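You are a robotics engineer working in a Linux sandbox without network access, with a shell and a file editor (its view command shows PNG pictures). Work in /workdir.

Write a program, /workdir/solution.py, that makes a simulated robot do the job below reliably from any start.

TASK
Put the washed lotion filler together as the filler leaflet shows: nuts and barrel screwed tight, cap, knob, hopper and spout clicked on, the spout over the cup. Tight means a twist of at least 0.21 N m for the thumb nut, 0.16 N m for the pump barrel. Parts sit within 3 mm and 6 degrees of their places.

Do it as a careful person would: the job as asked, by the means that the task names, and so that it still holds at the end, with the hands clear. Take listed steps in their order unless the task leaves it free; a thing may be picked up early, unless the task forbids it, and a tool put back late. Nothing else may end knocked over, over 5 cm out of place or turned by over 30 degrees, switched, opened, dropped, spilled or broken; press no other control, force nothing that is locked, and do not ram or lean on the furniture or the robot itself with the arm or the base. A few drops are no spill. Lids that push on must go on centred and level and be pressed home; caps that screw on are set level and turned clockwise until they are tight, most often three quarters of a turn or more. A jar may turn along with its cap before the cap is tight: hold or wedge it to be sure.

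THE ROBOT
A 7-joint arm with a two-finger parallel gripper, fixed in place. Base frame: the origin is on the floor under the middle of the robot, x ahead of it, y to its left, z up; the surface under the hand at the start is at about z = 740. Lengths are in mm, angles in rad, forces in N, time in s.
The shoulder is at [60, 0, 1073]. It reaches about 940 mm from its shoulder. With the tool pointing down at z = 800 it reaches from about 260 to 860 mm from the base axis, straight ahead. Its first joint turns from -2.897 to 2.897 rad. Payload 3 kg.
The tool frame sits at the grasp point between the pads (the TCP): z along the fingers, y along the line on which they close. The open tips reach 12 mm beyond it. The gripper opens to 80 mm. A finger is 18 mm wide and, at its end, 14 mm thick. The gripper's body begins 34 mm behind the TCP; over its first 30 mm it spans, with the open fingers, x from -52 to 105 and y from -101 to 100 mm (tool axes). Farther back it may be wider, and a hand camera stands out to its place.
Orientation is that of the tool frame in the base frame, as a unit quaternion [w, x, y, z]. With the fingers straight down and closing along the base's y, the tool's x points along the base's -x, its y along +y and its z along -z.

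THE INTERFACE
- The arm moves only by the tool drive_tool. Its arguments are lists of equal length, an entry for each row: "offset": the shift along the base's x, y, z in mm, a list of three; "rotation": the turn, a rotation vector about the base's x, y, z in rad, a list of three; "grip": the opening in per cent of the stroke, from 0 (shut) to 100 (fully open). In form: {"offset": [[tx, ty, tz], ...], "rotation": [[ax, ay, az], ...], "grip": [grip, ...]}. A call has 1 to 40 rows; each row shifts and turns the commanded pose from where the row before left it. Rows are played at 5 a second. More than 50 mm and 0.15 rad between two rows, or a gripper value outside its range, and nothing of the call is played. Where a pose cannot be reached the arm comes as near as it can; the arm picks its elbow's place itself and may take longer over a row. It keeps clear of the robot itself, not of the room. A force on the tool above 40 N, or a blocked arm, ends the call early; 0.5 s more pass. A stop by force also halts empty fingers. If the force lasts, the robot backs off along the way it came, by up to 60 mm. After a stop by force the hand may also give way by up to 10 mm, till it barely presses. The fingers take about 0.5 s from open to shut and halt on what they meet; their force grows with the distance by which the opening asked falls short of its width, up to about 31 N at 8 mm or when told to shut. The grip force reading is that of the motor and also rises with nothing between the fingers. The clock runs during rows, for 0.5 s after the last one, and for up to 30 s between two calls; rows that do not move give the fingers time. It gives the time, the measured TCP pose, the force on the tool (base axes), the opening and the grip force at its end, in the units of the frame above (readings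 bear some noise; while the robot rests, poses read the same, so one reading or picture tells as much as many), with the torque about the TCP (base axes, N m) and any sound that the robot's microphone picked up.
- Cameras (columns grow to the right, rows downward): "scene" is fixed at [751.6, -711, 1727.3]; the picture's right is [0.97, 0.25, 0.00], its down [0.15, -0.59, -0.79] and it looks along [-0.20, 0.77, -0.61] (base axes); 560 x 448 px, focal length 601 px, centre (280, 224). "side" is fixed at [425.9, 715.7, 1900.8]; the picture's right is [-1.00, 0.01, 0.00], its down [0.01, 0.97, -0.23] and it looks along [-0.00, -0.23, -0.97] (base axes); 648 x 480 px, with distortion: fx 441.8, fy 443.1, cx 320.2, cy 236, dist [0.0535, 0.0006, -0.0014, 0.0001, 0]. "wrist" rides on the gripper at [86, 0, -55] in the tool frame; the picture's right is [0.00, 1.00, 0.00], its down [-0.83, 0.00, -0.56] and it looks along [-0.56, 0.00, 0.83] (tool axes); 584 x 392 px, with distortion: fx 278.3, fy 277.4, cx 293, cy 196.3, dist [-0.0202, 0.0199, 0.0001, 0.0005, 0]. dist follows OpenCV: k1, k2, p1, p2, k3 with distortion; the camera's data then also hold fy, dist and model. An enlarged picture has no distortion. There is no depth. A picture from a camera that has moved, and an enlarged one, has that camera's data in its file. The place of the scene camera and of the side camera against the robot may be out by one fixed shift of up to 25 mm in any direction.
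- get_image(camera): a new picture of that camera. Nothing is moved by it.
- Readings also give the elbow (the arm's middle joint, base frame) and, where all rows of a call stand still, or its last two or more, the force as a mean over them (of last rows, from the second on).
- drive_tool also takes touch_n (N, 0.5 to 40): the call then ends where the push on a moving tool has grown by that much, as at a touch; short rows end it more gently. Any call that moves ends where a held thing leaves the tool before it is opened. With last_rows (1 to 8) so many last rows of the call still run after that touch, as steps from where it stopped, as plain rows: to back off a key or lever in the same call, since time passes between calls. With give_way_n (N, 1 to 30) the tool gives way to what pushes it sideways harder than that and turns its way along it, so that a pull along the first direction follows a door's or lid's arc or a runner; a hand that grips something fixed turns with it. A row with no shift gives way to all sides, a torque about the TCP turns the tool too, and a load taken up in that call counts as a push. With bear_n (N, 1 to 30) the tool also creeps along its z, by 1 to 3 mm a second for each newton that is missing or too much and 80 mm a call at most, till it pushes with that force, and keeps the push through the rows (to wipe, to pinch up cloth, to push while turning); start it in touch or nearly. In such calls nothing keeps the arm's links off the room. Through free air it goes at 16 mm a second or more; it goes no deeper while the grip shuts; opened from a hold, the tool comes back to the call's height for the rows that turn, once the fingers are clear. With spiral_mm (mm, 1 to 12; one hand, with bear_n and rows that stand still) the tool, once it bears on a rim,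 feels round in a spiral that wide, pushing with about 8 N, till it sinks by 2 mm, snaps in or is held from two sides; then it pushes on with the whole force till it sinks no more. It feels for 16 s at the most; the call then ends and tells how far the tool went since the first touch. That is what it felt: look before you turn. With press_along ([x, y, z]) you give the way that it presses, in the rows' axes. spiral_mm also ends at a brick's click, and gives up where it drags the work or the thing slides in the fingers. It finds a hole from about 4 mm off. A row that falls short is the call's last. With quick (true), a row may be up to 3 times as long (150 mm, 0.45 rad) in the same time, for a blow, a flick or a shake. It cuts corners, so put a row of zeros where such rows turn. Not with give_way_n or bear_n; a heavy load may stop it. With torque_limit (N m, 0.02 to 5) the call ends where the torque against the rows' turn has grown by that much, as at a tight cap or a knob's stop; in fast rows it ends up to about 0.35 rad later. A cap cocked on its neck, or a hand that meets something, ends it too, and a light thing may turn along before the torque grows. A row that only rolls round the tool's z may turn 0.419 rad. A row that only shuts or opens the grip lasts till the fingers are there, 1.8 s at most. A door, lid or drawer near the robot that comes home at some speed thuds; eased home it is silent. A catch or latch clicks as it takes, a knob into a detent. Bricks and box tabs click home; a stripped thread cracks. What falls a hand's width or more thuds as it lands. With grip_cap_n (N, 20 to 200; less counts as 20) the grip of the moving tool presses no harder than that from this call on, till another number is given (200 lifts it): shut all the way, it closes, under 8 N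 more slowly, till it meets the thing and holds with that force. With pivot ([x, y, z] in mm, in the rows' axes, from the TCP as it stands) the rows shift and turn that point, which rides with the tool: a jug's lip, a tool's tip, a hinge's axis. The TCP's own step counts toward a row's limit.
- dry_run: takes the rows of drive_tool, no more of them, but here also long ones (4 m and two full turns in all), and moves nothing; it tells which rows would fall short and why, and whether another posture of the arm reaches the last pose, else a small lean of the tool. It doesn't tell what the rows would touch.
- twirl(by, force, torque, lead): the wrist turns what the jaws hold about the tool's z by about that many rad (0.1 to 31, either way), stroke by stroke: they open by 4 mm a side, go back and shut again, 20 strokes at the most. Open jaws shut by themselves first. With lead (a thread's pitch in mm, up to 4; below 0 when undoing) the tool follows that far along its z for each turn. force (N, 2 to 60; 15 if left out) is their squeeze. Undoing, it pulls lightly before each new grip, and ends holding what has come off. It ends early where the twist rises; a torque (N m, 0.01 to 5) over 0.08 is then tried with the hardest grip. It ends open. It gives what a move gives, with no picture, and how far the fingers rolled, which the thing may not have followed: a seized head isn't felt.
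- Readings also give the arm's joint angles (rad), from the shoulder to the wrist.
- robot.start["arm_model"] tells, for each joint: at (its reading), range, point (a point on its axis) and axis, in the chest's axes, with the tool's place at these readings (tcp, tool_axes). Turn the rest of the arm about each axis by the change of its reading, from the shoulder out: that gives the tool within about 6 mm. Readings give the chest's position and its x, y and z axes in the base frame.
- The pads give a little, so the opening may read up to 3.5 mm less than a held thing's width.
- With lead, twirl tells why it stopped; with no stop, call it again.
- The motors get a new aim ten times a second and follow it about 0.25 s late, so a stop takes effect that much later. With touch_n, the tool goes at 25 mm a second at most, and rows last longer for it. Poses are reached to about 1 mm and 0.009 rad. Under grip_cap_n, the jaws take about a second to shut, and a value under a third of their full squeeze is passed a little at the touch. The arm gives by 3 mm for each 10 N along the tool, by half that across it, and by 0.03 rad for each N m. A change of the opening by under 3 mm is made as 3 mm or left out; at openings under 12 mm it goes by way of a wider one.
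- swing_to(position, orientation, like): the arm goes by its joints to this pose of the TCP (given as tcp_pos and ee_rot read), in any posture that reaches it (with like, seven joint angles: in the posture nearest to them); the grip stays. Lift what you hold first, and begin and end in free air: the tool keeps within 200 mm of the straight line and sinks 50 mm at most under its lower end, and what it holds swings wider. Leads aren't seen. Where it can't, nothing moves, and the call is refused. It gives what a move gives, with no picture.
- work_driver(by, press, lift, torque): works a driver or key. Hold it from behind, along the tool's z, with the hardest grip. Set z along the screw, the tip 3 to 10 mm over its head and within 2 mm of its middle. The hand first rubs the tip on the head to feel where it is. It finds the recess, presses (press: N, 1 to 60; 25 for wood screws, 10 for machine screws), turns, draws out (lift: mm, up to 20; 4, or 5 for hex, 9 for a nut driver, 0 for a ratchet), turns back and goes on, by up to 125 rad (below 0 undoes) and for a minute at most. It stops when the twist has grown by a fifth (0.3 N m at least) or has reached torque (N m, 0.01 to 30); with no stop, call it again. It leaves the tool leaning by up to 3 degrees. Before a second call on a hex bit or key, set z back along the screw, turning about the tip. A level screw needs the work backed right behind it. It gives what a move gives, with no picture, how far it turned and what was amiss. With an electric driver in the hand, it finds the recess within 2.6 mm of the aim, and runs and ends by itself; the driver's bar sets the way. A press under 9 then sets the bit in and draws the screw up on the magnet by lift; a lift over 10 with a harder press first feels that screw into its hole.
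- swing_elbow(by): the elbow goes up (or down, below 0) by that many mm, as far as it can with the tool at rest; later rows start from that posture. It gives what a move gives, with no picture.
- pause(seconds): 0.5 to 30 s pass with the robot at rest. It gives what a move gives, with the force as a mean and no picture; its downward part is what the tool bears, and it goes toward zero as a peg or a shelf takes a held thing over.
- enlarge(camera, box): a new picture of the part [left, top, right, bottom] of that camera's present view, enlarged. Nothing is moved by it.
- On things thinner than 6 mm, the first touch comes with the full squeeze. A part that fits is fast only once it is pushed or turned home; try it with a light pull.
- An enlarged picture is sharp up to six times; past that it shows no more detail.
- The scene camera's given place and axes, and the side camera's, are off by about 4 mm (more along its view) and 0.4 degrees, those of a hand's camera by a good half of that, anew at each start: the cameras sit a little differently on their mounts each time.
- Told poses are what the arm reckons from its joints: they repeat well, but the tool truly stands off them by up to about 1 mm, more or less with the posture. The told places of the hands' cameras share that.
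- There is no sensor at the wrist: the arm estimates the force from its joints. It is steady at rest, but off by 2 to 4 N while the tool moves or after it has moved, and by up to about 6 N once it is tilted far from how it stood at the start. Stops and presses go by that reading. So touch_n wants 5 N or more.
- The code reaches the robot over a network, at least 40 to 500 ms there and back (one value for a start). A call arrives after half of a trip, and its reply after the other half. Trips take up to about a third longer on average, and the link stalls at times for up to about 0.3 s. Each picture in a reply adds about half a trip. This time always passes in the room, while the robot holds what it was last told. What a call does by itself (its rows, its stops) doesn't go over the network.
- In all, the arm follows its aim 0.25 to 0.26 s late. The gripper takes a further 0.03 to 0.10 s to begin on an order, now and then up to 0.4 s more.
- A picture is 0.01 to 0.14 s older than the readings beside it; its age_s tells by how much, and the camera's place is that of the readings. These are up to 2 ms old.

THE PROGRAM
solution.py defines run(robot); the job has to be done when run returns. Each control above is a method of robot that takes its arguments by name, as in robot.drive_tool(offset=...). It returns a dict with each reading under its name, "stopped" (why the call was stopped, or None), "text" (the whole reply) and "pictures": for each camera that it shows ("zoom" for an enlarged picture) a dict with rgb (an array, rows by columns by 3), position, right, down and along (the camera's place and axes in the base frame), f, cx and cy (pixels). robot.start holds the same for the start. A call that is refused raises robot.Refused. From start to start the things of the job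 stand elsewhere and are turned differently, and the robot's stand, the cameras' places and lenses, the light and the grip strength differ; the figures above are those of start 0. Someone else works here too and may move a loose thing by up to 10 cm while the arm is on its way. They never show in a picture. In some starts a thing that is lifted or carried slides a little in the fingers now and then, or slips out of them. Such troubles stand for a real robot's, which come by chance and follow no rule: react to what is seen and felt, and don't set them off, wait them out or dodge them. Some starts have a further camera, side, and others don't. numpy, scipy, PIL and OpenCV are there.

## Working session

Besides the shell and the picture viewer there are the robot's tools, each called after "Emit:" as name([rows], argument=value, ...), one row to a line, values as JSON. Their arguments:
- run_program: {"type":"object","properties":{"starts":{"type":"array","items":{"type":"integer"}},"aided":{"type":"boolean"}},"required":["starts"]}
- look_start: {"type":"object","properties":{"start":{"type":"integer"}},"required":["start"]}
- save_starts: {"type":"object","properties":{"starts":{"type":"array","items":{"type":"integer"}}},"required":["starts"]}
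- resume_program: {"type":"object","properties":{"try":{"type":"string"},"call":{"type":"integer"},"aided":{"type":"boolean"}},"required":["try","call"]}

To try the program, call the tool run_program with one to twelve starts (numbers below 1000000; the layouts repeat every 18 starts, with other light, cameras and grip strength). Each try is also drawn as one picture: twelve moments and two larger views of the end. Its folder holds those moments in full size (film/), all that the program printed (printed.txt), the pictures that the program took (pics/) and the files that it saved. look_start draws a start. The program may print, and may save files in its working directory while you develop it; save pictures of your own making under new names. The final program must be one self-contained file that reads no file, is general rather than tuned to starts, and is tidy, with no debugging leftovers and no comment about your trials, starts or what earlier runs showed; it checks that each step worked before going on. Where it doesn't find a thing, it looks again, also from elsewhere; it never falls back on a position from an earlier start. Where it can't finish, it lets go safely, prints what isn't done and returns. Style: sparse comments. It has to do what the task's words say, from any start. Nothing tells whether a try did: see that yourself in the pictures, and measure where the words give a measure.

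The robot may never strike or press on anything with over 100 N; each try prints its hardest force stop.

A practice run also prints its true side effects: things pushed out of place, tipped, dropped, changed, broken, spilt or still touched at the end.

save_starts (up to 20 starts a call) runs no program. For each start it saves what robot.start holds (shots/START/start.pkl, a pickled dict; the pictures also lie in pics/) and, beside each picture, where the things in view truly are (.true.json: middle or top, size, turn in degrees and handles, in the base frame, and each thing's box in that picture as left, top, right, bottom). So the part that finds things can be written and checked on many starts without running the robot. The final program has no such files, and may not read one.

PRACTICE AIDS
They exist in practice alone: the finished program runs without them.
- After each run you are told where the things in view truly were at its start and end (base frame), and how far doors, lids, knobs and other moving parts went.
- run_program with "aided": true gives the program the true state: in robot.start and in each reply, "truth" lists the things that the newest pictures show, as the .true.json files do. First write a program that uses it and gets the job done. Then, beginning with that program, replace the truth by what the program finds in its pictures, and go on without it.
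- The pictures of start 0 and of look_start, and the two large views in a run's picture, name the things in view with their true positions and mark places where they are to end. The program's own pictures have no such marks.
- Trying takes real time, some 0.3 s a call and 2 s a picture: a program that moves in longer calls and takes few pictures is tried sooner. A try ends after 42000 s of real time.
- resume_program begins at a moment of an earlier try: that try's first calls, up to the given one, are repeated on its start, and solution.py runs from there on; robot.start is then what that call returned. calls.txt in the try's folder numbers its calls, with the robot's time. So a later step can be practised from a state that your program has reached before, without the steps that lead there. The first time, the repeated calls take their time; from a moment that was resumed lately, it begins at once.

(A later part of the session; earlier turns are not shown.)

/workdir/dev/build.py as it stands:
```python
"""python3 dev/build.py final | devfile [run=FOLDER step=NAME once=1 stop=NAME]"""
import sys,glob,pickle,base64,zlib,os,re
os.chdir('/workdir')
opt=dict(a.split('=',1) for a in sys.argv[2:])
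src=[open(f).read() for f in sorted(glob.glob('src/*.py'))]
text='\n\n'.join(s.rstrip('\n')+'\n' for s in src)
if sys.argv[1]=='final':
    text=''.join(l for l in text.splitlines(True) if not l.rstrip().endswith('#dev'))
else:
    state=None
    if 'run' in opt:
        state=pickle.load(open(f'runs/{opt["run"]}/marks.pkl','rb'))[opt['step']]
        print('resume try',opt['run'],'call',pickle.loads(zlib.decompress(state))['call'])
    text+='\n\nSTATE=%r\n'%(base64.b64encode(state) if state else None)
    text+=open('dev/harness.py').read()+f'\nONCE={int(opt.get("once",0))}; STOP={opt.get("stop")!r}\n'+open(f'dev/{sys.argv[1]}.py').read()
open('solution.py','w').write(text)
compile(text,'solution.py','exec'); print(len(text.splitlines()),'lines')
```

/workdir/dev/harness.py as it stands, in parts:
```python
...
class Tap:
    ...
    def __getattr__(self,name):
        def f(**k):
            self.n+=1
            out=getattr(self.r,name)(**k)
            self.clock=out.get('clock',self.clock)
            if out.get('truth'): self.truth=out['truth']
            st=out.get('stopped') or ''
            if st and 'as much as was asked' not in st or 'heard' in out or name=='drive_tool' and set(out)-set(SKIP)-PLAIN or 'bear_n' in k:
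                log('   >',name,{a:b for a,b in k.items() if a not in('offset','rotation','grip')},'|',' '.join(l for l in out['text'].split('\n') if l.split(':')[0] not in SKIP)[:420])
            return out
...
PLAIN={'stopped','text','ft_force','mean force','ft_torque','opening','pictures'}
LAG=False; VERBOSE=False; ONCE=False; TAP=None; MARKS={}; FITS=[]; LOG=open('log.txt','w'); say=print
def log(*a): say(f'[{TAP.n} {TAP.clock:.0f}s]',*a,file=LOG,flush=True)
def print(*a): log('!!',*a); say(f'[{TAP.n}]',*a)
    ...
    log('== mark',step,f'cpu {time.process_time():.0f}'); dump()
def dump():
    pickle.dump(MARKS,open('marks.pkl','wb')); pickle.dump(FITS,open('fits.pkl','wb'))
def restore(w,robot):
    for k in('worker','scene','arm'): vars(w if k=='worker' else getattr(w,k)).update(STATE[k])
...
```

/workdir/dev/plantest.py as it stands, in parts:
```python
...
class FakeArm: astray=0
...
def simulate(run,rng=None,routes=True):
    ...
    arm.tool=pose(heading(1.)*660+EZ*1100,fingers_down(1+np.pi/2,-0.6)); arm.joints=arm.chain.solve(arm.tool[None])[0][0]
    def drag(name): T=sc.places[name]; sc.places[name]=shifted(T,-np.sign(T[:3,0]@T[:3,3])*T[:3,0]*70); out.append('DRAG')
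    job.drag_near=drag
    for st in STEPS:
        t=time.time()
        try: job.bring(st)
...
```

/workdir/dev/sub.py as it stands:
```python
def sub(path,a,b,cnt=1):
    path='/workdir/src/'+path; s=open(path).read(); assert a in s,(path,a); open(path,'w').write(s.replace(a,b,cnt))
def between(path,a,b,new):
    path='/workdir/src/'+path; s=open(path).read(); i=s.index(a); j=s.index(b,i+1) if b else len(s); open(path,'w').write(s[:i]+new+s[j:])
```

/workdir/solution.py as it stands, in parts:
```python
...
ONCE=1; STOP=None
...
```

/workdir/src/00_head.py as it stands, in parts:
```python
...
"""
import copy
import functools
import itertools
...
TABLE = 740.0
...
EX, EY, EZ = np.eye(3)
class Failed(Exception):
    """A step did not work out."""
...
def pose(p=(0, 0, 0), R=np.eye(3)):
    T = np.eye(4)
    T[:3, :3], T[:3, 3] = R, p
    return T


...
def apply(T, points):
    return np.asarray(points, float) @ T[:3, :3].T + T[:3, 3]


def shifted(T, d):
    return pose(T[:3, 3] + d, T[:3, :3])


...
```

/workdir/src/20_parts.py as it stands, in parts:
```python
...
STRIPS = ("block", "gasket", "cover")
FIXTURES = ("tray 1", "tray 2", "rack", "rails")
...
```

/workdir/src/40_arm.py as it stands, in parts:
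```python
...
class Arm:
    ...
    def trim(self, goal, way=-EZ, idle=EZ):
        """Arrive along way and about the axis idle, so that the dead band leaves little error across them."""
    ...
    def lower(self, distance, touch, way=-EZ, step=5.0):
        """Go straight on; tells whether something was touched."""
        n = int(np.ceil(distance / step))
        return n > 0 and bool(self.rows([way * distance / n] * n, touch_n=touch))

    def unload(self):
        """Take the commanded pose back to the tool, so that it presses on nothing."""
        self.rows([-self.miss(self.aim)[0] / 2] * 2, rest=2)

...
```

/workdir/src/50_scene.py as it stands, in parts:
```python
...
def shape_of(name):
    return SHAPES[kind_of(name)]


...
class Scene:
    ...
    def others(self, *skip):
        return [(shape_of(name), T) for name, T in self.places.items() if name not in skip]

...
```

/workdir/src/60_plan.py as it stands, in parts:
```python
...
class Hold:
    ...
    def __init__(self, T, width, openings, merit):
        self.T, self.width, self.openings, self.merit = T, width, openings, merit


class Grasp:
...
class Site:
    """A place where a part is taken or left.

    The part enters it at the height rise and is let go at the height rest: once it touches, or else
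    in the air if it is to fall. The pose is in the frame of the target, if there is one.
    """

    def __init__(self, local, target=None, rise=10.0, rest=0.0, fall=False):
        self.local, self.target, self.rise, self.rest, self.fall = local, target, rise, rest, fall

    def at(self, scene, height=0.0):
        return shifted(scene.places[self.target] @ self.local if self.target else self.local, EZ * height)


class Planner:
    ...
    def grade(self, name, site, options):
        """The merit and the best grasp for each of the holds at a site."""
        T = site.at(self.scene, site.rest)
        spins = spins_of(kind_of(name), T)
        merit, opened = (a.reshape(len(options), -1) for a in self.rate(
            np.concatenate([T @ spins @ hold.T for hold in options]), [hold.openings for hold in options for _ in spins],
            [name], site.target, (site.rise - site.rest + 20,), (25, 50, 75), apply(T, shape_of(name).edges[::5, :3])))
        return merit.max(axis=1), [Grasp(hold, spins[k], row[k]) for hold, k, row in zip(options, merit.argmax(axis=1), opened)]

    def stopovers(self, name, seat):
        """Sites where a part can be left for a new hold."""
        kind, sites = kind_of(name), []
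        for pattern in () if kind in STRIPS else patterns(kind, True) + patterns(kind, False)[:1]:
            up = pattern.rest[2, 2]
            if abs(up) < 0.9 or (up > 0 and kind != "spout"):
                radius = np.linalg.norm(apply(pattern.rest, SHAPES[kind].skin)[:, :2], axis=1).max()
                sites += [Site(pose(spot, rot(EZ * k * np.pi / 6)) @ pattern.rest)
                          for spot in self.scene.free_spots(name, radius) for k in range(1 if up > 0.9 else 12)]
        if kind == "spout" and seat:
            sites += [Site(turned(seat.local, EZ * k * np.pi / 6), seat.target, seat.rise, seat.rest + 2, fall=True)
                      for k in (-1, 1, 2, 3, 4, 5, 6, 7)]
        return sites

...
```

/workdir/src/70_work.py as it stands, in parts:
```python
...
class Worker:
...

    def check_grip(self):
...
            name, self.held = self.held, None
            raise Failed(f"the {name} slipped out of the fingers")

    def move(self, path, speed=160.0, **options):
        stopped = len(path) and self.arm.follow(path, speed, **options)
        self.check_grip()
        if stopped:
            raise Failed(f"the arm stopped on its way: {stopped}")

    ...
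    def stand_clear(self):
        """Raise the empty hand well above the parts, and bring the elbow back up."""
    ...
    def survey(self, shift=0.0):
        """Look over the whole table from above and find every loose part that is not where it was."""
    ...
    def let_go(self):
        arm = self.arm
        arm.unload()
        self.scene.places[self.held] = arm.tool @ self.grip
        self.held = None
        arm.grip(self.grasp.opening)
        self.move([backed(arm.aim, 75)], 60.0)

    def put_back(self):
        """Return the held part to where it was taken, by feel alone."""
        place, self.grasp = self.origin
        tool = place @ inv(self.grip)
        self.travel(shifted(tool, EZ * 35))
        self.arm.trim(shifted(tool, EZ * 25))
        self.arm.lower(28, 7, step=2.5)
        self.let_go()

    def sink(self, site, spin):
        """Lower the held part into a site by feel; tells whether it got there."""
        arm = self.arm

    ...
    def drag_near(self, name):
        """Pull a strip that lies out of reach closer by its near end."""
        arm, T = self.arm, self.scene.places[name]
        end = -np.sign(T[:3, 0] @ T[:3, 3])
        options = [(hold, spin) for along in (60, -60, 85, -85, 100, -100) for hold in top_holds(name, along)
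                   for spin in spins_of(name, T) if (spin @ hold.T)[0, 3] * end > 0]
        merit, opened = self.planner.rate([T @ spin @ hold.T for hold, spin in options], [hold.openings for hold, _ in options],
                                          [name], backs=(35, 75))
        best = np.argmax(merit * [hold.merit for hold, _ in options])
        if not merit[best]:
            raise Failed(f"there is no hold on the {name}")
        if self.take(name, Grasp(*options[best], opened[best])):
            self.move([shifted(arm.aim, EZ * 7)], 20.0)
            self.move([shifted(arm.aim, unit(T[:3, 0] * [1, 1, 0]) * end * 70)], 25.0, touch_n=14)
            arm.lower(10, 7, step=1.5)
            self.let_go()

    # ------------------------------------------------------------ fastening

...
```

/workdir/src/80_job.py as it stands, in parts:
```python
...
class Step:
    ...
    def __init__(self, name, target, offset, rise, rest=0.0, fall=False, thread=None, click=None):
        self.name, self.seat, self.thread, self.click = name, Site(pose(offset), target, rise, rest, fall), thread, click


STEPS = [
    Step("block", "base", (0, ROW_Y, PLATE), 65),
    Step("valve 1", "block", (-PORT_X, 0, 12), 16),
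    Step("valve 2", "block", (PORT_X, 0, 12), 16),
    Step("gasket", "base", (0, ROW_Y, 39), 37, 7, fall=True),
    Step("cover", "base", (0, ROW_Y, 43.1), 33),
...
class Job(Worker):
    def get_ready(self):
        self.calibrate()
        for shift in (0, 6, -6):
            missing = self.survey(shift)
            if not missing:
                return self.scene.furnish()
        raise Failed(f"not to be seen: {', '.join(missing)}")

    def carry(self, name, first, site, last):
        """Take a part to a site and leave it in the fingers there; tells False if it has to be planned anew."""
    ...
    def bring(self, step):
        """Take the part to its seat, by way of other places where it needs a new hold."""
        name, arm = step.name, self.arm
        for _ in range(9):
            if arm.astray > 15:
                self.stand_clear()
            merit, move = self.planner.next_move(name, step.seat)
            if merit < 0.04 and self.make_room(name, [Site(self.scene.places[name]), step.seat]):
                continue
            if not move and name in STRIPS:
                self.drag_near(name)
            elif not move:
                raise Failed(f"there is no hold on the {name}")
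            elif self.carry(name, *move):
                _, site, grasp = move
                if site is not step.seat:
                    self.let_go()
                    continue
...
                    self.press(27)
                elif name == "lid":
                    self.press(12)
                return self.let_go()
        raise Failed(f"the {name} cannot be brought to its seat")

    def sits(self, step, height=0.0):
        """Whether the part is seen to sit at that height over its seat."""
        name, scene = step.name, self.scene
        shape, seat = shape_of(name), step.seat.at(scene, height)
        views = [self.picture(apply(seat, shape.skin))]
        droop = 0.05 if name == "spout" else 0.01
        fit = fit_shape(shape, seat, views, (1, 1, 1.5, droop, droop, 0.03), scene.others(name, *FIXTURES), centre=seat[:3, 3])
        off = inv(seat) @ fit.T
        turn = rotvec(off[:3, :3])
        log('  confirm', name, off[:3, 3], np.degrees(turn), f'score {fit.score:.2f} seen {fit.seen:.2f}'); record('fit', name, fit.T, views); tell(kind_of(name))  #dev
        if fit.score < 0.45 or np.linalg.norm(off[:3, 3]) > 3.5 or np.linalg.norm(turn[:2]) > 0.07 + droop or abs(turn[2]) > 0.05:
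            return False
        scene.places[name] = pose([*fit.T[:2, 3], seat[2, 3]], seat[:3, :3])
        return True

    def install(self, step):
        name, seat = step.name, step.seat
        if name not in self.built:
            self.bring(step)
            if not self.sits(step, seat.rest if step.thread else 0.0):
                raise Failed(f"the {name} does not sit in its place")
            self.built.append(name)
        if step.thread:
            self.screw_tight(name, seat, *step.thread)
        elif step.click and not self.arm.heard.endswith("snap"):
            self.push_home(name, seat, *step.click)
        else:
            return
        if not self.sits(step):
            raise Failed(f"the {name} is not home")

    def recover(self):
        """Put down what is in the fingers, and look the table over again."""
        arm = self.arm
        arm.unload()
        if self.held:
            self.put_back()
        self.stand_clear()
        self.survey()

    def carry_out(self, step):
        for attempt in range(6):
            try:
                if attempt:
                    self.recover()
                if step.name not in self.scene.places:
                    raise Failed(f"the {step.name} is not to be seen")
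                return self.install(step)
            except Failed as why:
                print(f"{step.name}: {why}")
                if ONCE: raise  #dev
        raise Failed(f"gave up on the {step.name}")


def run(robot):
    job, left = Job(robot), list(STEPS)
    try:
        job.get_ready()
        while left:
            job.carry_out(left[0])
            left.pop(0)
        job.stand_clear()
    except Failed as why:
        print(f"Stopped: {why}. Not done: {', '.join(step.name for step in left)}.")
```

```bash
cd /workdir && export OMP_NUM_THREADS=1; python3 - <<'EOF'
exec(open('/workdir/dev/sub.py').read())
f='60_plan.py'
sub(f,'''        self.T, self.width, self.openings, self.merit = T, width, openings, merit
''','''        self.T, self.width, self.openings, self.merit = T, width, openings, merit
        self.can_press = np.linalg.norm(T[:2, 3]) < 35
''')
sub(f,'''    in the air if it is to fall. The pose is in the frame of the target, if there is one.
''','''    in the air if it is to fall. The pose is in the frame of the target, if there is one. Where the
    part is to be pressed on, it is best held near its axis.
''')
sub(f,'''rest=0.0, fall=False):
        self.local, self.target, self.rise, self.rest, self.fall = local, target, rise, rest, fall''','''rest=0.0, fall=False, press=False):
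        self.local, self.target, self.rise, self.rest, self.fall, self.press = local, target, rise, rest, fall, press''')
sub(f,'''        return merit.max(axis=1), [Grasp''','''        merit[[site.press and not hold.can_press for hold in options]] *= 0.12
        return merit.max(axis=1), [Grasp''')
sub(f,'for k in (-1, 1, 2, 3, 4, 5, 6, 7)]','for k in range(-1, 8)]')
f='80_job.py'
sub(f,'''        self.name, self.seat, self.thread, self.click = name, Site(pose(offset), target, rise, rest, fall), thread, click
''','''        self.name, self.thread, self.click = name, thread, click
        self.seat = Site(pose(offset), target, rise, rest, fall, press=bool(click) and not fall)
''')
sub(f,'if step.click and not site.fall and np.linalg.norm(grasp.hold.T[:2, 3]) < 35:','if site.press and grasp.hold.can_press:')
sub(f,'''(1, 1, 1.5, droop, droop, 0.03), scene.others(name, *FIXTURES), centre''','''(1, 1, 2, droop, droop, 0.03), scene.others(name, *FIXTURES), centre''')
sub(f,'abs(turn[2]) > 0.05','abs(turn[2]) > 0.065')
sub(f,'''        if not self.sits(step):
            raise Failed(f"the {name} is not home")
''','''        if not self.sits(step):
            if step.click:
                self.built.remove(name)
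            raise Failed(f"the {name} is not home")
''')
between(f,'    def recover(self)',None,'''    def recover(self):
        """Put down what is in the fingers, and look the table over again."""
        self.arm.unload()
        if self.holding():
            self.put_back()
        self.stand_clear()
        self.survey()

    def carry_out(self, step):
        for attempt in range(7):
            try:
                if attempt:
                    self.recover()
                if step.name not in self.scene.places:
                    raise Failed(f"the {step.name} is not to be seen")
                return self.install(step)
            except Failed as why:
                print(f"{step.name}: {why}")
                if ONCE: raise  #dev
        raise Failed(f"gave up on the {step.name}")

    def withdraw(self):
        """End with the fingers empty and clear of everything."""
        self.arm.unload()
        for action in (self.put_back, self.put_down_here):
            with contextlib.suppress(Failed):
                if self.holding():
                    action()
        with contextlib.suppress(Failed):
            self.stand_clear()


def run(robot):
    job, left = Job(robot), list(STEPS)
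    try:
        job.get_ready()
        while left:
            job.carry_out(left[0])
            left.pop(0)
    except Failed as why:
        print(f"Stopped: {why}. Not done: {', '.join(step.name for step in left)}.")
    job.withdraw()
''')
sub('00_head.py','import copy\n','import contextlib\nimport copy\n')
f='70_work.py'
between(f,'    def check_grip','    def move(','''    def holding(self):
        if self.held and self.arm.opening < self.grasp.hold.width - 5:
            self.held = None
        return bool(self.held)

    def check_grip(self):
        name = self.held
        if name and not self.holding():
            raise Failed(f"the {name} slipped out of the fingers")

''')
sub(f,'''        self.arm.trim(shifted(tool, EZ * 25))
        self.arm.lower(28, 7, step=2.5)
        self.let_go()
''','''        self.arm.trim(shifted(tool, EZ * 25))
        self.put_down_here()

    def put_down_here(self):
        self.arm.lower(apply(self.arm.tool @ self.grip, shape_of(self.held).skin)[:, 2].min() - TABLE + 3, 7, step=2.5)
        self.let_go()
''')
s=open('dev/harness.py').read()
s=s.replace("            self.clock=out.get('clock',self.clock)\n","            self.clock=out.get('clock',self.clock)\n            if 'joint angles' in out: JOINTS.append((self.n,name,out['joint angles']))\n")
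s=s.replace("MARKS={};","MARKS={}; JOINTS=[];").replace("def dump():\n","def dump():\n    pickle.dump(JOINTS,open('joints.pkl','wb'))\n")
open('dev/harness.py','w').write(s)
EOF
(timeout 570 python3 dev/plantest.py half=0 > /tmp/a.txt 2>&1 &  timeout 570 python3 dev/plantest.py half=1 > /tmp/b.txt 2>&1; wait); cat /tmp/a.txt /tmp/b.txt
```

```text
1 24s gasket 0.25 op7 x45 | barrel 0 | hopper 1.00 park | barrel 0.10 park l1.57 | spout 0.04 park l1.57 | spout 0.04 port l1.1 | spout 0.11 l0.66 tube30
0 17s spout 0.04 park l1.57 | spout 0.06 port l0.82 | spout 0.11 l0.54 tube31
3 17s block 0.12 op4 | barrel 0.10 park l1.57 | spout 0.04 park l1.57 | spout 0.06 port l0.82 | spout 0.12 l0.6 tube30
6 15s barrel 0 | hopper 1.00 park | barrel 0.11 park l1.57 | spout 0.06 port l0.95 | spout 0.15 l0.6 tube30
12 11s barrel 0.11 park l1.57 | spout 0.24 l0.82 | hopper 0.17 l1.1
13 22s barrel 0 | hopper 1.00 park | barrel 0.16 l1.1 | cup 0.21 l0.33 | spout 0.02 port l1.1 | spout 0.04 port l0.82 | spout 0.08 port l0.2 tube49 | spout 0.18 l0.82
9 20s block 0 | DRAG | block 0.03 l0.6 x-18 | barrel 0.08 park l1.57 | spout 0.04 park l1.57 | spout 0.05 port l1.1 | spout 0.15 l0.6 tube30
2 17s barrel 0 | piston 1.00 park | barrel 0 | hopper 1.00 park | barrel 0.22 l1.3 | spout 0.06 port l0.82 | spout 0.10 l0.54 tube31
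5 12s barrel 0.12 park l1.57 | spout 0.07 park l1.57 tube19 | spout 0.16 l0.82
8 13s barrel 0.25 l1.1 | spout 0.04 park l1.57 tube19 | spout 0.06 port l0.82 | spout 0.15 l0.6 tube30
15 21s barrel 0.09 park l1.57 | spout 0.02 park l1.57 | spout 0.02 port l1.1 | spout 0.08 l0.8 tube30
17 15s barrel 0.11 park l1.85 | spout 0.04 park l1.3 | spout 0.05 port l0.82 | spout 0.15 l0.8 tube30 | hopper 0.11 l0.95
```

```bash
cd /workdir && export OMP_NUM_THREADS=1; python3 - <<'EOF'
exec(open('/workdir/dev/sub.py').read())
f='80_job.py'
sub(f,'''            if not move and name in STRIPS:
                self.drag_near(name)
            elif not move:
                raise Failed(f"there is no hold on the {name}")
            elif self.carry(name, *move):
''','''            if merit < 0.08 and name in STRIPS and self.drag_near(name):
                continue
            if not move:
                raise Failed(f"there is no hold on the {name}")
            if self.carry(name, *move):
''')
f='70_work.py'
sub(f,'''closer by its near end."""''','''closer by its near end; tells whether that could be tried."""''')
sub(f,'''        if not merit[best]:
            raise Failed(f"there is no hold on the {name}")
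''','''        if not merit[best] or np.linalg.norm(T[:2, 3]) < 780:
            return False
''')
sub(f,'''            arm.lower(10, 7, step=1.5)
            self.let_go()
''','''            arm.lower(10, 7, step=1.5)
            self.let_go()
        return True
''')
s=open('dev/plantest.py').read().replace("def drag(name): T=sc.places[name]; sc.places[name]=shifted(T,-np.sign(T[:3,0]@T[:3,3])*T[:3,0]*70); out.append('DRAG')","def drag(name):\n        T=sc.places[name]\n        if np.linalg.norm(T[:2,3])<780: return False\n        sc.places[name]=shifted(T,-np.sign(T[:3,0]@T[:3,3])*T[:3,0]*70); out.append(f'DRAG {np.linalg.norm(T[:2,3]):.0f}'); return True"); open('dev/plantest.py','w').write(s)
EOF
python3 dev/plantest.py 022_start27; python3 dev/build.py job
```

```text
9 21s block 0 | DRAG 884 | block 0.03 l0.6 x-18 | DRAG 856 | barrel 0.08 park l1.57 | spout 0.04 park l1.57 | spout 0.05 port l1.1 | spout 0.15 l0.6 tube30
2012 lines
```

Emit:
run_program(starts=[37,39,40,43,44,45,46,47,48,49,50,52], aided=true)

```text
start 37: the program ran to its end; ended at 834 s after 506 calls; force stops 1, the hardest at 524 N; side effects: none; picture: runs/031_start37/film.png
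truly, at the start (base frame, mm): filler base middle [340.0, 535.0, 777.0], turned -162.0 degrees; valve block middle [198.0, 810.0, 759.0], turned -54.0 degrees; check valve middle [-16.0, 746.0, 759.0], turned -96.0 degrees; check valve middle [-8.0, 701.0, 759.0], turned -54.0 degrees; gasket middle [72.0, 718.0, 755.0], turned -54.0 degrees; port cover middle [111.0, 787.0, 766.0], turned 117.0 degrees; piston middle [538.0, 329.0, 812.0], turned -45.0 degrees; dose collar middle [537.0, 243.0, 753.0], turned -168.0 degrees; drip cup middle [401.0, 303.0, 756.0], turned 139.0 degrees; hopper lid middle [448.0, 375.0, 760.0], turned 155.0 degrees; thumb nut middle [32.0, 646.0, 753.0], turned -54.0 degrees; thumb nut middle [87.0, 573.0, 753.0], turned -107.0 degrees; pump barrel middle [571.0, 379.0, 764.0], turned 53.0 degrees; barrel cap middle [460.0, 251.0, 754.0], turned -45.0 degrees; plunger knob middle [603.0, 325.0, 758.0], turned 132.0 degrees; spout middle [643.0, 288.0, 754.0], turned -145.0 degrees
truly, at the end (base frame, mm): filler base middle [339.0, 540.0, 777.0], turned -162.0 degrees; valve block middle [350.0, 502.0, 765.0], turned -162.0 degrees; check valve middle [403.0, 518.0, 777.0], turned -164.0 degrees; check valve middle [299.0, 485.0, 777.0], turned -63.0 degrees; gasket middle [351.0, 502.0, 788.0], turned -162.0 degrees; port cover middle [351.0, 502.0, 803.0], turned -162.0 degrees; piston middle [538.0, 329.0, 812.0], turned -45.0 degrees; dose collar middle [537.0, 243.0, 753.0], turned -168.0 degrees; drip cup middle [401.0, 303.0, 756.0], turned 139.0 degrees; hopper lid middle [448.0, 375.0, 760.0], turned 155.0 degrees; thumb nut middle [32.0, 647.0, 753.0], turned -54.0 degrees; thumb nut middle [87.0, 573.0, 753.0],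 turned -107.0 degrees; pump barrel middle [571.0, 379.0, 764.0], turned 53.0 degrees; barrel cap middle [460.0, 251.0, 754.0], turned -45.0 degrees; plunger knob middle [603.0, 325.0, 758.0], turned 132.0 degrees; spout middle [643.0, 288.0, 754.0], turned -145.0 degrees
[175] cover: the cover does not sit in its place
[222] cover: the base is not where it was
[276] cover: the base is not where it was
[330] cover: the base is not where it was
[385] cover: the base is not where it was
[440] cover: the base is not where it was
[495] cover: the base is not where it was
[495] Stopped: gave up on the cover. Not done: cover, nut 1, nut 2, barrel, piston, cap, collar, knob, cup, spout, hopper, lid.
end 506 calls 834 s, cpu 73

start 39: the program ran to its end; ended at 2064 s after 842 calls; force stops 0; side effects: none; picture: runs/031_start39/film.png
truly, at the start (base frame, mm): filler base middle [405.0, 477.0, 777.0], turned -43.0 degrees; valve block middle [232.0, 771.0, 759.0], turned -45.0 degrees; check valve middle [9.0, 682.0, 759.0], turned 59.0 degrees; check valve middle [45.0, 633.0, 759.0], turned -45.0 degrees; gasket middle [122.0, 661.0, 755.0], turned -45.0 degrees; port cover middle [174.0, 732.0, 766.0], turned 137.0 degrees; piston middle [609.0, 258.0, 812.0], turned -45.0 degrees; dose collar middle [666.0, 165.0, 753.0], turned 88.0 degrees; drip cup middle [455.0, 251.0, 756.0], turned 57.0 degrees; hopper lid middle [540.0, 344.0, 760.0], turned 137.0 degrees; thumb nut middle [91.0, 611.0, 753.0], turned 120.0 degrees; thumb nut middle [250.0, 426.0, 748.0], turned -25.0 degrees; pump barrel middle [696.0, 281.0, 764.0], turned 47.0 degrees; barrel cap middle [531.0, 180.0, 754.0], turned -45.0 degrees; plunger knob middle [623.0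, 135.0, 758.0], turned 25.0 degrees; spout middle [750.0, 225.0, 752.0], turned -151.0 degrees
truly, at the end (base frame, mm): filler base middle [406.0, 475.0, 777.0], turned -43.0 degrees; valve block middle [433.0, 505.0, 765.0], turned 137.0 degrees; check valve middle [473.0, 468.0, 777.0], turned 11.0 degrees; check valve middle [392.0, 543.0, 777.0], turned -62.0 degrees; gasket middle [433.0, 506.0, 781.0], turned -43.0 degrees; port cover middle [432.0, 505.0, 796.0], turned -43.0 degrees; piston middle [432.0, 505.0, 872.0], turned -26.0 degrees; dose collar middle [432.0, 505.0, 902.0], turned 155.0 degrees; drip cup middle [423.0, 413.0, 762.0], turned 131.0 degrees; hopper lid middle [540.0, 344.0, 760.0], turned 137.0 degrees; thumb nut middle [506.0, 437.0, 801.0], turned 29.0 degrees; thumb nut middle [360.0, 573.0, 801.0], turned -12.0 degrees; pump barrel middle [432.0, 505.0, 841.0], turned -103.0 degrees; barrel cap middle [432.0, 505.0, 885.0], turned -15.0 degrees; plunger knob middle [432.0, 505.0, 939.0], turned 70.0 degrees; spout middle [750.0, 225.0, 752.0], turned -151.0 degrees
[94] valve 2: the valve 2 is not where it was
[433] barrel: the barrel is not where it was
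[672] spout: there is no hold on the spout
[700] spout: there is no hold on the spout
[728] spout: there is no hold on the spout
[756] spout: there is no hold on the spout
[784] spout: there is no hold on the spout
[812] spout: there is no hold on the spout
[840] spout: there is no hold on the spout
[840] Stopped: gave up on the spout. Not done: spout, hopper, lid.
end 842 calls 2063 s, cpu 110

start 40: the program ran to its end; ended at 2166 s after 847 calls; force stops 0; side effects: none; picture: runs/031_start40/film.png
truly, at the start (base frame, mm): filler base middle [381.0, 467.0, 777.0], turned -53.0 degrees; valve block middle [221.0, 728.0, 759.0], turned -45.0 degrees; check valve middle [-31.0, 645.0, 759.0], turned 93.0 degrees; check valve middle [41.0, 604.0, 759.0], turned 143.0 degrees; gasket middle [111.0, 617.0, 755.0], turned -45.0 degrees; port cover middle [166.0, 672.0, 766.0], turned -45.0 degrees; piston middle [578.0, 225.0, 812.0], turned -46.0 degrees; dose collar middle [587.0, 128.0, 753.0], turned 145.0 degrees; drip cup middle [435.0, 214.0, 756.0], turned -46.0 degrees; hopper lid middle [510.0, 288.0, 760.0], turned -46.0 degrees; thumb nut middle [54.0, 536.0, 753.0], turned 14.0 degrees; thumb nut middle [220.0, 382.0, 748.0], turned 69.0 degrees; pump barrel middle [630.0, 256.0, 764.0], turned 104.0 degrees; barrel cap middle [500.0, 121.0, 754.0], turned 65.0 degrees; plunger knob middle [580.0, 65.0, 758.0], turned -46.0 degrees; spout middle [686.0, 158.0, 752.0], turned -95.0 degrees
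truly, at the end (base frame, mm): filler base middle [382.0, 468.0, 777.0], turned -53.0 degrees; valve block middle [414.0, 493.0, 765.0], turned -53.0 degrees; check valve middle [447.0, 448.0, 777.0], turned 70.0 degrees; check valve middle [381.0, 536.0, 777.0], turned 113.0 degrees; gasket middle [414.0, 493.0, 781.0], turned -53.0 degrees; port cover middle [414.0, 491.0, 796.0], turned -53.0 degrees; piston middle [413.0, 491.0, 872.0], turned -22.0 degrees; dose collar middle [413.0, 491.0, 902.0], turned 100.0 degrees; drip cup middle [387.0, 403.0, 762.0], turned 32.0 degrees; hopper lid middle [381.0, 535.0, 911.0], turned -124.0 degrees; thumb nut middle [474.0, 412.0, 801.0], turned -54.0 degrees; thumb nut middle [354.0, 572.0, 801.0], turned 68.0 degrees; pump barrel middle [414.0, 491.0, 841.0], turned -33.0 degrees; barrel cap middle [414.0, 491.0, 885.0], turned 106.0 degrees; plunger knob middle [413.0, 491.0, 939.0], turned -5.0 degrees; spout middle [419.0, 426.0, 827.0], turned -53.0 degrees
[698] spout: the spout is not home
end 847 calls 2166 s, cpu 75

start 43: the program ran to its end; ended at 1640 s after 707 calls; force stops 0; side effects: none; picture: runs/031_start43/film.png
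truly, at the start (base frame, mm): filler base middle [369.0, 516.0, 777.0], turned -52.0 degrees; valve block middle [214.0, 801.0, 759.0], turned -50.0 degrees; check valve middle [-3.0, 738.0, 759.0], turned -51.0 degrees; check valve middle [1.0, 665.0, 759.0], turned -109.0 degrees; gasket middle [95.0, 699.0, 755.0], turned -50.0 degrees; port cover middle [155.0, 750.0, 766.0], turned -50.0 degrees; piston middle [589.0, 274.0, 812.0], turned -47.0 degrees; dose collar middle [627.0, 183.0, 753.0], turned -47.0 degrees; drip cup middle [454.0, 260.0, 756.0], turned -132.0 degrees; hopper lid middle [522.0, 337.0, 760.0], turned -47.0 degrees; thumb nut middle [61.0, 626.0, 753.0], turned -50.0 degrees; thumb nut middle [181.0, 498.0, 748.0], turned 104.0 degrees; pump barrel middle [644.0, 327.0, 764.0], turned 72.0 degrees; barrel cap middle [509.0, 198.0, 754.0], turned -47.0 degrees; plunger knob middle [611.0, 133.0, 758.0], turned -67.0 degrees; spout middle [689.0, 217.0, 754.0], turned -169.0 degrees
truly, at the end (base frame, mm): filler base middle [369.0, 516.0, 777.0], turned -52.0 degrees; valve block middle [400.0, 540.0, 765.0], turned -52.0 degrees; check valve middle [434.0, 497.0, 777.0], turned -83.0 degrees; check valve middle [367.0, 584.0, 777.0], turned -137.0 degrees; gasket middle [400.0, 540.0, 781.0], turned -52.0 degrees; port cover middle [401.0, 541.0, 796.0], turned -52.0 degrees; piston middle [402.0, 541.0, 872.0], turned -21.0 degrees; dose collar middle [401.0, 541.0, 902.0], turned -106.0 degrees; drip cup middle [355.0, 466.0, 768.0], turned -114.0 degrees; hopper lid middle [522.0, 337.0, 760.0], turned -47.0 degrees; thumb nut middle [461.0, 462.0, 801.0], turned -158.0 degrees; thumb nut middle [339.0, 620.0, 801.0], turned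 95.0 degrees; pump barrel middle [401.0, 541.0, 841.0], turned -63.0 degrees; barrel cap middle [401.0, 541.0, 885.0], turned -6.0 degrees; plunger knob middle [402.0, 541.0, 939.0], turned -28.0 degrees; spout middle [689.0, 217.0, 754.0], turned -169.0 degrees
[537] cup: the cup slipped out of the fingers
[565] cup: there is no hold on the cup
[593] cup: there is no hold on the cup
[621] cup: there is no hold on the cup
[649] cup: there is no hold on the cup
[677] cup: there is no hold on the cup
[705] cup: there is no hold on the cup
[705] Stopped: gave up on the cup. Not done: cup, spout, hopper, lid.
end 707 calls 1640 s, cpu 80

start 44: the program ran to its end; ended at 1859 s after 701 calls; force stops 2, the hardest at 392 N; side effects: none; picture: runs/031_start44/film.png
truly, at the start (base frame, mm): filler base middle [325.0, 470.0, 777.0], turned 65.0 degrees; valve block middle [237.0, 801.0, 759.0], turned -49.0 degrees; check valve middle [-2.0, 725.0, 759.0], turned -49.0 degrees; check valve middle [17.0, 667.0, 759.0], turned 25.0 degrees; gasket middle [120.0, 699.0, 755.0], turned -49.0 degrees; port cover middle [179.0, 750.0, 766.0], turned -49.0 degrees; piston middle [573.0, 293.0, 812.0], turned -45.0 degrees; dose collar middle [601.0, 158.0, 753.0], turned 119.0 degrees; drip cup middle [440.0, 262.0, 756.0], turned 45.0 degrees; hopper lid middle [518.0, 371.0, 760.0], turned 42.0 degrees; thumb nut middle [70.0, 640.0, 753.0], turned 107.0 degrees; thumb nut middle [255.0, 609.0, 751.0], turned -172.0 degrees; pump barrel middle [626.0, 351.0, 764.0], turned 86.0 degrees; barrel cap middle [496.0, 216.0, 754.0], turned -45.0 degrees; plunger knob middle [539.0, 174.0, 758.0], turned 45.0 degrees; spout middle [653.0, 265.0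, 754.0], turned 27.0 degrees
truly, at the end (base frame, mm): filler base middle [326.0, 471.0, 777.0], turned 65.0 degrees; valve block middle [290.0, 488.0, 765.0], turned 65.0 degrees; check valve middle [267.0, 438.0, 777.0], turned -79.0 degrees; check valve middle [314.0, 537.0, 777.0], turned -11.0 degrees; gasket middle [290.0, 488.0, 781.0], turned -115.0 degrees; port cover middle [290.0, 487.0, 796.0], turned 65.0 degrees; piston middle [290.0, 488.0, 872.0], turned -12.0 degrees; dose collar middle [290.0, 488.0, 902.0], turned -161.0 degrees; drip cup middle [381.0, 505.0, 762.0], turned -10.0 degrees; hopper lid middle [267.0, 438.0, 911.0], turned 70.0 degrees; thumb nut middle [247.0, 398.0, 801.0], turned 64.0 degrees; thumb nut middle [333.0, 578.0, 801.0], turned 98.0 degrees; pump barrel middle [290.0, 487.0, 841.0], turned -22.0 degrees; barrel cap middle [290.0, 487.0, 885.0], turned 28.0 degrees; plunger knob middle [290.0, 488.0, 939.0], turned 96.0 degrees; spout middle [345.0, 522.0, 827.0], turned 65.0 degrees
end 701 calls 1858 s, cpu 67

start 45: the program ran to its end; ended at 1872 s after 858 calls; force stops 0; side effects: none; picture: runs/031_start45/film.png
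truly, at the start (base frame, mm): filler base middle [381.0, 485.0, 777.0], turned -135.0 degrees; valve block middle [243.0, 850.0, 759.0], turned -42.0 degrees; check valve middle [19.0, 752.0, 759.0], turned 72.0 degrees; check valve middle [65.0, 701.0, 759.0], turned -42.0 degrees; gasket middle [139.0, 734.0, 755.0], turned -42.0 degrees; port cover middle [191.0, 792.0, 766.0], turned -42.0 degrees; piston middle [604.0, 339.0, 812.0], turned -44.0 degrees; dose collar middle [631.0, 268.0, 753.0], turned 35.0 degrees; drip cup middle [461.0, 324.0, 756.0], turned -44.0 degrees; hopper lid middle [559.0, 390.0, 760.0], turned -11.0 degrees; thumb nut middle [116.0, 656.0, 753.0], turned -42.0 degrees; thumb nut middle [322.0, 648.0, 748.0], turned 22.0 degrees; pump barrel middle [692.0, 361.0, 764.0], turned 46.0 degrees; barrel cap middle [527.0, 260.0, 754.0], turned -44.0 degrees; plunger knob middle [607.0, 177.0, 758.0], turned -24.0 degrees; spout middle [676.0, 300.0, 754.0], turned 137.0 degrees
truly, at the end (base frame, mm): filler base middle [379.0, 485.0, 777.0], turned -136.0 degrees; valve block middle [408.0, 456.0, 765.0], turned 44.0 degrees; check valve middle [368.0, 419.0, 777.0], turned 34.0 degrees; check valve middle [447.0, 495.0, 777.0], turned -90.0 degrees; gasket middle [407.0, 457.0, 781.0], turned -136.0 degrees; port cover middle [408.0, 456.0, 796.0], turned -136.0 degrees; piston middle [408.0, 456.0, 872.0], turned -19.0 degrees; dose collar middle [408.0, 456.0, 902.0], turned 137.0 degrees; drip cup middle [316.0, 472.0, 762.0], turned 59.0 degrees; hopper lid middle [559.0, 390.0, 760.0], turned -11.0 degrees; thumb nut middle [335.0, 387.0, 801.0], turned -83.0 degrees; thumb nut middle [479.0, 526.0, 801.0], turned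 -40.0 degrees; pump barrel middle [408.0, 456.0, 841.0], turned -74.0 degrees; barrel cap middle [408.0, 456.0, 885.0], turned -14.0 degrees; plunger knob middle [408.0, 456.0, 939.0], turned 11.0 degrees; spout middle [342.0, 444.0, 826.0], turned -135.0 degrees
[693] spout: there is no room to press the spout
[720] spout: there is no room to press the spout
[747] spout: there is no room to press the spout
[774] spout: there is no room to press the spout
[801] spout: there is no room to press the spout
[828] spout: there is no room to press the spout
[855] spout: there is no room to press the spout
[855] Stopped: gave up on the spout. Not done: spout, hopper, lid.
end 858 calls 1872 s, cpu 85

start 46: the program ran to its end; ended at 1740 s after 760 calls; force stops 0; side effects: none; picture: runs/031_start46/film.png
truly, at the start (base frame, mm): filler base middle [335.0, 491.0, 777.0], turned -51.0 degrees; valve block middle [186.0, 763.0, 759.0], turned -45.0 degrees; check valve middle [-71.0, 669.0, 759.0], turned -107.0 degrees; check valve middle [-1.0, 624.0, 759.0], turned -45.0 degrees; gasket middle [76.0, 653.0, 755.0], turned -45.0 degrees; port cover middle [131.0, 708.0, 766.0], turned -45.0 degrees; piston middle [541.0, 244.0, 812.0], turned -51.0 degrees; dose collar middle [543.0, 142.0, 753.0], turned 95.0 degrees; drip cup middle [384.0, 246.0, 756.0], turned 94.0 degrees; hopper lid middle [454.0, 322.0, 760.0], turned 91.0 degrees; thumb nut middle [47.0, 576.0, 753.0], turned -45.0 degrees; thumb nut middle [184.0, 421.0, 748.0], turned -91.0 degrees; pump barrel middle [599.0, 285.0, 764.0], turned 82.0 degrees; barrel cap middle [456.0, 175.0, 754.0], turned -51.0 degrees; plunger knob middle [514.0, 103.0, 758.0], turned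 -51.0 degrees; spout middle [638.0, 202.0, 754.0], turned -171.0 degrees
truly, at the end (base frame, mm): filler base middle [335.0, 490.0, 777.0], turned -52.0 degrees; valve block middle [366.0, 515.0, 765.0], turned -52.0 degrees; check valve middle [400.0, 472.0, 777.0], turned -138.0 degrees; check valve middle [332.0, 559.0, 777.0], turned -65.0 degrees; gasket middle [366.0, 514.0, 781.0], turned -52.0 degrees; port cover middle [366.0, 515.0, 796.0], turned -52.0 degrees; piston middle [366.0, 515.0, 872.0], turned -17.0 degrees; dose collar middle [366.0, 515.0, 902.0], turned 144.0 degrees; drip cup middle [342.0, 425.0, 762.0], turned 154.0 degrees; hopper lid middle [331.0, 558.0, 911.0], turned 148.0 degrees; thumb nut middle [304.0, 593.0, 801.0], turned -62.0 degrees; thumb nut middle [428.0, 437.0, 801.0], turned 178.0 degrees; pump barrel middle [366.0, 515.0, 841.0], turned -16.0 degrees; barrel cap middle [366.0, 515.0, 885.0], turned -34.0 degrees; plunger knob middle [366.0, 515.0, 939.0], turned -11.0 degrees; spout middle [373.0, 450.0, 827.0], turned -52.0 degrees
end 760 calls 1740 s, cpu 67

start 47: the program ran to its end; ended at 1848 s after 777 calls; force stops 0; side effects: none; picture: runs/031_start47/film.png
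truly, at the start (base frame, mm): filler base middle [597.0, 113.0, 777.0], turned -92.0 degrees; valve block middle [655.0, 406.0, 759.0], turned -90.0 degrees; check valve middle [407.0, 524.0, 759.0], turned -67.0 degrees; check valve middle [422.0, 472.0, 759.0], turned 3.0 degrees; gasket middle [499.0, 406.0, 755.0], turned -90.0 degrees; port cover middle [577.0, 406.0, 766.0], turned -90.0 degrees; piston middle [563.0, -198.0, 812.0], turned -90.0 degrees; dose collar middle [505.0, -277.0, 753.0], turned 114.0 degrees; drip cup middle [455.0, -208.0, 756.0], turned 87.0 degrees; hopper lid middle [536.0, -104.0, 760.0], turned 143.0 degrees; thumb nut middle [425.0, 372.0, 753.0], turned -90.0 degrees; thumb nut middle [425.0, 306.0, 753.0], turned -90.0 degrees; pump barrel middle [663.0, -198.0, 792.0], turned -90.0 degrees; barrel cap middle [575.0, -283.0, 754.0], turned -30.0 degrees; plunger knob middle [453.0, -329.0, 758.0], turned 103.0 degrees; spout middle [636.0, -316.0, 756.0], turned -58.0 degrees
truly, at the end (base frame, mm): filler base middle [597.0, 113.0, 777.0], turned -92.0 degrees; valve block middle [637.0, 111.0, 765.0], turned 87.0 degrees; check valve middle [635.0, 56.0, 777.0], turned -98.0 degrees; check valve middle [640.0, 166.0, 777.0], turned -23.0 degrees; gasket middle [637.0, 111.0, 781.0], turned -92.0 degrees; port cover middle [637.0, 110.0, 796.0], turned -93.0 degrees; piston middle [636.0, 110.0, 872.0], turned -48.0 degrees; dose collar middle [636.0, 110.0, 902.0], turned 76.0 degrees; drip cup middle [559.0, 60.0, 762.0], turned 120.0 degrees; hopper lid middle [640.0, 165.0, 911.0], turned -153.0 degrees; thumb nut middle [632.0, 11.0, 801.0], turned 167.0 degrees; thumb nut middle [641.0, 211.0, 801.0], turned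 -64.0 degrees; pump barrel middle [637.0, 110.0, 841.0], turned -23.0 degrees; barrel cap middle [637.0, 110.0, 885.0], turned 6.0 degrees; plunger knob middle [636.0, 110.0, 939.0], turned 159.0 degrees; spout middle [600.0, 56.0, 827.0], turned -92.0 degrees
[187] nut 1: the nut 1 is not where it was
end 777 calls 1848 s, cpu 77

start 48: the program ran to its end; ended at 1555 s after 684 calls; force stops 0; side effects: none; picture: runs/031_start48/film.png
truly, at the start (base frame, mm): filler base middle [297.0, 454.0, 777.0], turned -44.0 degrees; valve block middle [210.0, 777.0, 759.0], turned -48.0 degrees; check valve middle [-28.0, 699.0, 759.0], turned -48.0 degrees; check valve middle [-3.0, 646.0, 759.0], turned 122.0 degrees; gasket middle [93.0, 673.0, 755.0], turned -48.0 degrees; port cover middle [152.0, 725.0, 766.0], turned -48.0 degrees; piston middle [556.0, 251.0, 812.0], turned -45.0 degrees; dose collar middle [628.0, 161.0, 753.0], turned 176.0 degrees; drip cup middle [425.0, 208.0, 756.0], turned 46.0 degrees; hopper lid middle [486.0, 275.0, 760.0], turned 50.0 degrees; thumb nut middle [31.0, 596.0, 753.0], turned 112.0 degrees; thumb nut middle [86.0, 522.0, 754.0], turned -152.0 degrees; pump barrel middle [592.0, 301.0, 764.0], turned -173.0 degrees; barrel cap middle [479.0, 173.0, 754.0], turned -45.0 degrees; plunger knob middle [559.0, 168.0, 758.0], turned 172.0 degrees; spout middle [671.0, 234.0, 778.0], turned -45.0 degrees
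truly, at the end (base frame, mm): filler base middle [297.0, 453.0, 777.0], turned -45.0 degrees; valve block middle [325.0, 482.0, 765.0], turned -45.0 degrees; check valve middle [364.0, 444.0, 777.0], turned -104.0 degrees; check valve middle [285.0, 521.0, 777.0], turned 109.0 degrees; gasket middle [326.0, 482.0, 781.0], turned -44.0 degrees; port cover middle [325.0, 482.0, 796.0], turned -45.0 degrees; piston middle [325.0, 482.0, 872.0], turned -10.0 degrees; dose collar middle [325.0, 482.0, 902.0], turned -54.0 degrees; drip cup middle [312.0, 389.0, 762.0], turned 77.0 degrees; hopper lid middle [285.0, 521.0, 911.0], turned -14.0 degrees; thumb nut middle [396.0, 412.0, 801.0], turned 118.0 degrees; thumb nut middle [254.0, 552.0, 801.0], turned 145.0 degrees; pump barrel middle [325.0, 482.0, 841.0], turned -1.0 degrees; barrel cap middle [325.0, 482.0, 885.0], turned 10.0 degrees; plunger knob middle [325.0, 482.0, 939.0], turned -144.0 degrees; spout middle [340.0, 419.0, 827.0], turned -44.0 degrees
end 684 calls 1555 s, cpu 57

start 49: the program ran to its end; ended at 1786 s after 776 calls; force stops 0; side effects: none; picture: runs/031_start49/film.png
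truly, at the start (base frame, mm): filler base middle [402.0, 551.0, 777.0], turned 133.0 degrees; valve block middle [207.0, 776.0, 759.0], turned -44.0 degrees; check valve middle [-12.0, 680.0, 759.0], turned -124.0 degrees; check valve middle [22.0, 635.0, 759.0], turned -44.0 degrees; gasket middle [98.0, 664.0, 755.0], turned -44.0 degrees; port cover middle [107.0, 767.0, 765.0], turned -46.0 degrees; piston middle [573.0, 293.0, 812.0], turned -45.0 degrees; dose collar middle [548.0, 144.0, 753.0], turned 28.0 degrees; drip cup middle [431.0, 281.0, 756.0], turned -45.0 degrees; hopper lid middle [505.0, 355.0, 760.0], turned -45.0 degrees; thumb nut middle [71.0, 587.0, 753.0], turned -44.0 degrees; thumb nut middle [208.0, 553.0, 751.0], turned -102.0 degrees; pump barrel middle [593.0, 345.0, 764.0], turned 40.0 degrees; barrel cap middle [496.0, 216.0, 754.0], turned -45.0 degrees; plunger knob middle [696.0, 260.0, 758.0], turned 91.0 degrees; spout middle [659.0, 308.0, 754.0], turned -134.0 degrees
truly, at the end (base frame, mm): filler base middle [402.0, 550.0, 777.0], turned 134.0 degrees; valve block middle [373.0, 523.0, 765.0], turned -46.0 degrees; check valve middle [335.0, 563.0, 777.0], turned -151.0 degrees; check valve middle [411.0, 483.0, 777.0], turned -93.0 degrees; gasket middle [373.0, 523.0, 781.0], turned -46.0 degrees; port cover middle [373.0, 523.0, 796.0], turned 133.0 degrees; piston middle [373.0, 523.0, 872.0], turned -15.0 degrees; dose collar middle [373.0, 523.0, 902.0], turned -4.0 degrees; drip cup middle [389.0, 615.0, 762.0], turned -32.0 degrees; hopper lid middle [411.0, 483.0, 911.0], turned -14.0 degrees; thumb nut middle [442.0, 450.0, 801.0], turned -144.0 degrees; thumb nut middle [304.0, 595.0, 801.0], turned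 -71.0 degrees; pump barrel middle [373.0, 523.0, 841.0], turned -154.0 degrees; barrel cap middle [373.0, 523.0, 885.0], turned -13.0 degrees; plunger knob middle [373.0, 523.0, 939.0], turned 123.0 degrees; spout middle [361.0, 586.0, 827.0], turned 133.0 degrees
end 776 calls 1786 s, cpu 75

start 50: the program ran to its end; ended at 1351 s after 712 calls; force stops 1, the hardest at 40 N; side effects: none; picture: runs/031_start50/film.png
truly, at the start (base frame, mm): filler base middle [337.0, 481.0, 777.0], turned -46.0 degrees; valve block middle [171.0, 774.0, 759.0], turned -43.0 degrees; check valve middle [-59.0, 675.0, 759.0], turned -43.0 degrees; check valve middle [-1.0, 609.0, 759.0], turned -152.0 degrees; gasket middle [65.0, 660.0, 755.0], turned -43.0 degrees; port cover middle [118.0, 717.0, 766.0], turned -43.0 degrees; piston middle [548.0, 253.0, 812.0], turned -43.0 degrees; dose collar middle [568.0, 196.0, 753.0], turned 145.0 degrees; drip cup middle [401.0, 219.0, 756.0], turned -85.0 degrees; hopper lid middle [497.0, 336.0, 760.0], turned 140.0 degrees; thumb nut middle [32.0, 546.0, 754.0], turned -133.0 degrees; thumb nut middle [153.0, 444.0, 748.0], turned -137.0 degrees; pump barrel middle [639.0, 304.0, 764.0], turned -165.0 degrees; barrel cap middle [473.0, 173.0, 754.0], turned -43.0 degrees; plunger knob middle [540.0, 156.0, 758.0], turned 108.0 degrees; spout middle [663.0, 240.0, 778.0], turned -43.0 degrees
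truly, at the end (base frame, mm): filler base middle [343.0, 512.0, 777.0], turned -55.0 degrees; valve block middle [376.0, 534.0, 765.0], turned -55.0 degrees; check valve middle [407.0, 489.0, 777.0], turned -81.0 degrees; check valve middle [344.0, 580.0, 777.0], turned -161.0 degrees; gasket middle [376.0, 534.0, 781.0], turned -55.0 degrees; port cover middle [376.0, 534.0, 796.0], turned -56.0 degrees; piston middle [548.0, 253.0, 812.0], turned -43.0 degrees; dose collar middle [568.0, 196.0, 753.0], turned 145.0 degrees; drip cup middle [401.0, 219.0, 756.0], turned -85.0 degrees; hopper lid middle [497.0, 336.0, 760.0], turned 140.0 degrees; thumb nut middle [302.0, 575.0, 766.0], turned 122.0 degrees; thumb nut middle [153.0, 444.0, 748.0], turned -137.0 degrees; pump barrel middle [639.0, 304.0, 764.0], turned -165.0 degrees; barrel cap middle [473.0, 173.0, 754.0], turned -43.0 degrees; plunger knob middle [540.0, 156.0, 758.0], turned 108.0 degrees; spout middle [663.0, 240.0, 778.0], turned -43.0 degrees
[230] nut 1: the base is not where it was
[326] nut 1: the nut 1 does not go in
[427] nut 1: the nut 1 does not go in
[528] nut 1: the nut 1 does not go in
[593] nut 1: the nut 1 does not sit in its place
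[652] nut 1: the nut 1 does not sit in its place
[700] nut 1: the base is not where it was
[700] Stopped: gave up on the nut 1. Not done: nut 1, nut 2, barrel, piston, cap, collar, knob, cup, spout, hopper, lid.
end 712 calls 1351 s, cpu 97

start 52: the program ran to its end; ended at 1874 s after 822 calls; force stops 0; side effects: none; picture: runs/031_start52/film.png
truly, at the start (base frame, mm): filler base middle [345.0, 492.0, 777.0], turned -55.0 degrees; valve block middle [156.0, 772.0, 759.0], turned -40.0 degrees; check valve middle [-68.0, 658.0, 759.0], turned -40.0 degrees; check valve middle [-2.0, 628.0, 759.0], turned -44.0 degrees; gasket middle [57.0, 652.0, 755.0], turned -40.0 degrees; port cover middle [106.0, 712.0, 766.0], turned -40.0 degrees; piston middle [538.0, 258.0, 812.0], turned -45.0 degrees; dose collar middle [514.0, 158.0, 753.0], turned 24.0 degrees; drip cup middle [395.0, 245.0, 756.0], turned -45.0 degrees; hopper lid middle [494.0, 333.0, 760.0], turned -144.0 degrees; thumb nut middle [36.0, 573.0, 753.0], turned -40.0 degrees; thumb nut middle [187.0, 439.0, 748.0], turned -176.0 degrees; pump barrel middle [595.0, 310.0, 764.0], turned -100.0 degrees; barrel cap middle [460.0, 180.0, 754.0], turned -45.0 degrees; plunger knob middle [536.0, 88.0, 758.0], turned 141.0 degrees; spout middle [641.0, 176.0, 752.0], turned -163.0 degrees
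truly, at the end (base frame, mm): filler base middle [344.0, 492.0, 777.0], turned -55.0 degrees; valve block middle [377.0, 515.0, 765.0], turned -55.0 degrees; check valve middle [346.0, 561.0, 777.0], turned -78.0 degrees; check valve middle [408.0, 471.0, 777.0], turned -68.0 degrees; gasket middle [378.0, 515.0, 781.0], turned -55.0 degrees; port cover middle [377.0, 515.0, 796.0], turned -55.0 degrees; piston middle [377.0, 515.0, 872.0], turned -1.0 degrees; dose collar middle [377.0, 515.0, 902.0], turned -39.0 degrees; drip cup middle [346.0, 427.0, 762.0], turned -24.0 degrees; hopper lid middle [494.0, 333.0, 760.0], turned -144.0 degrees; thumb nut middle [434.0, 433.0, 801.0], turned -154.0 degrees; thumb nut middle [320.0, 597.0, 801.0], turned 169.0 degrees; pump barrel middle [377.0, 515.0, 841.0], turned 144.0 degrees; barrel cap middle [377.0, 515.0, 885.0], turned -9.0 degrees; plunger knob middle [377.0, 515.0, 939.0], turned -166.0 degrees; spout middle [641.0, 176.0, 752.0], turned -163.0 degrees
[154] gasket: the gasket does not sit in its place
[651] spout: there is no hold on the spout
[680] spout: there is no hold on the spout
[708] spout: there is no hold on the spout
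[736] spout: there is no hold on the spout
[764] spout: there is no hold on the spout
[792] spout: there is no hold on the spout
[820] spout: there is no hold on the spout
[820] Stopped: gave up on the spout. Not done: spout, hopper, lid.
end 822 calls 1874 s, cpu 96
```

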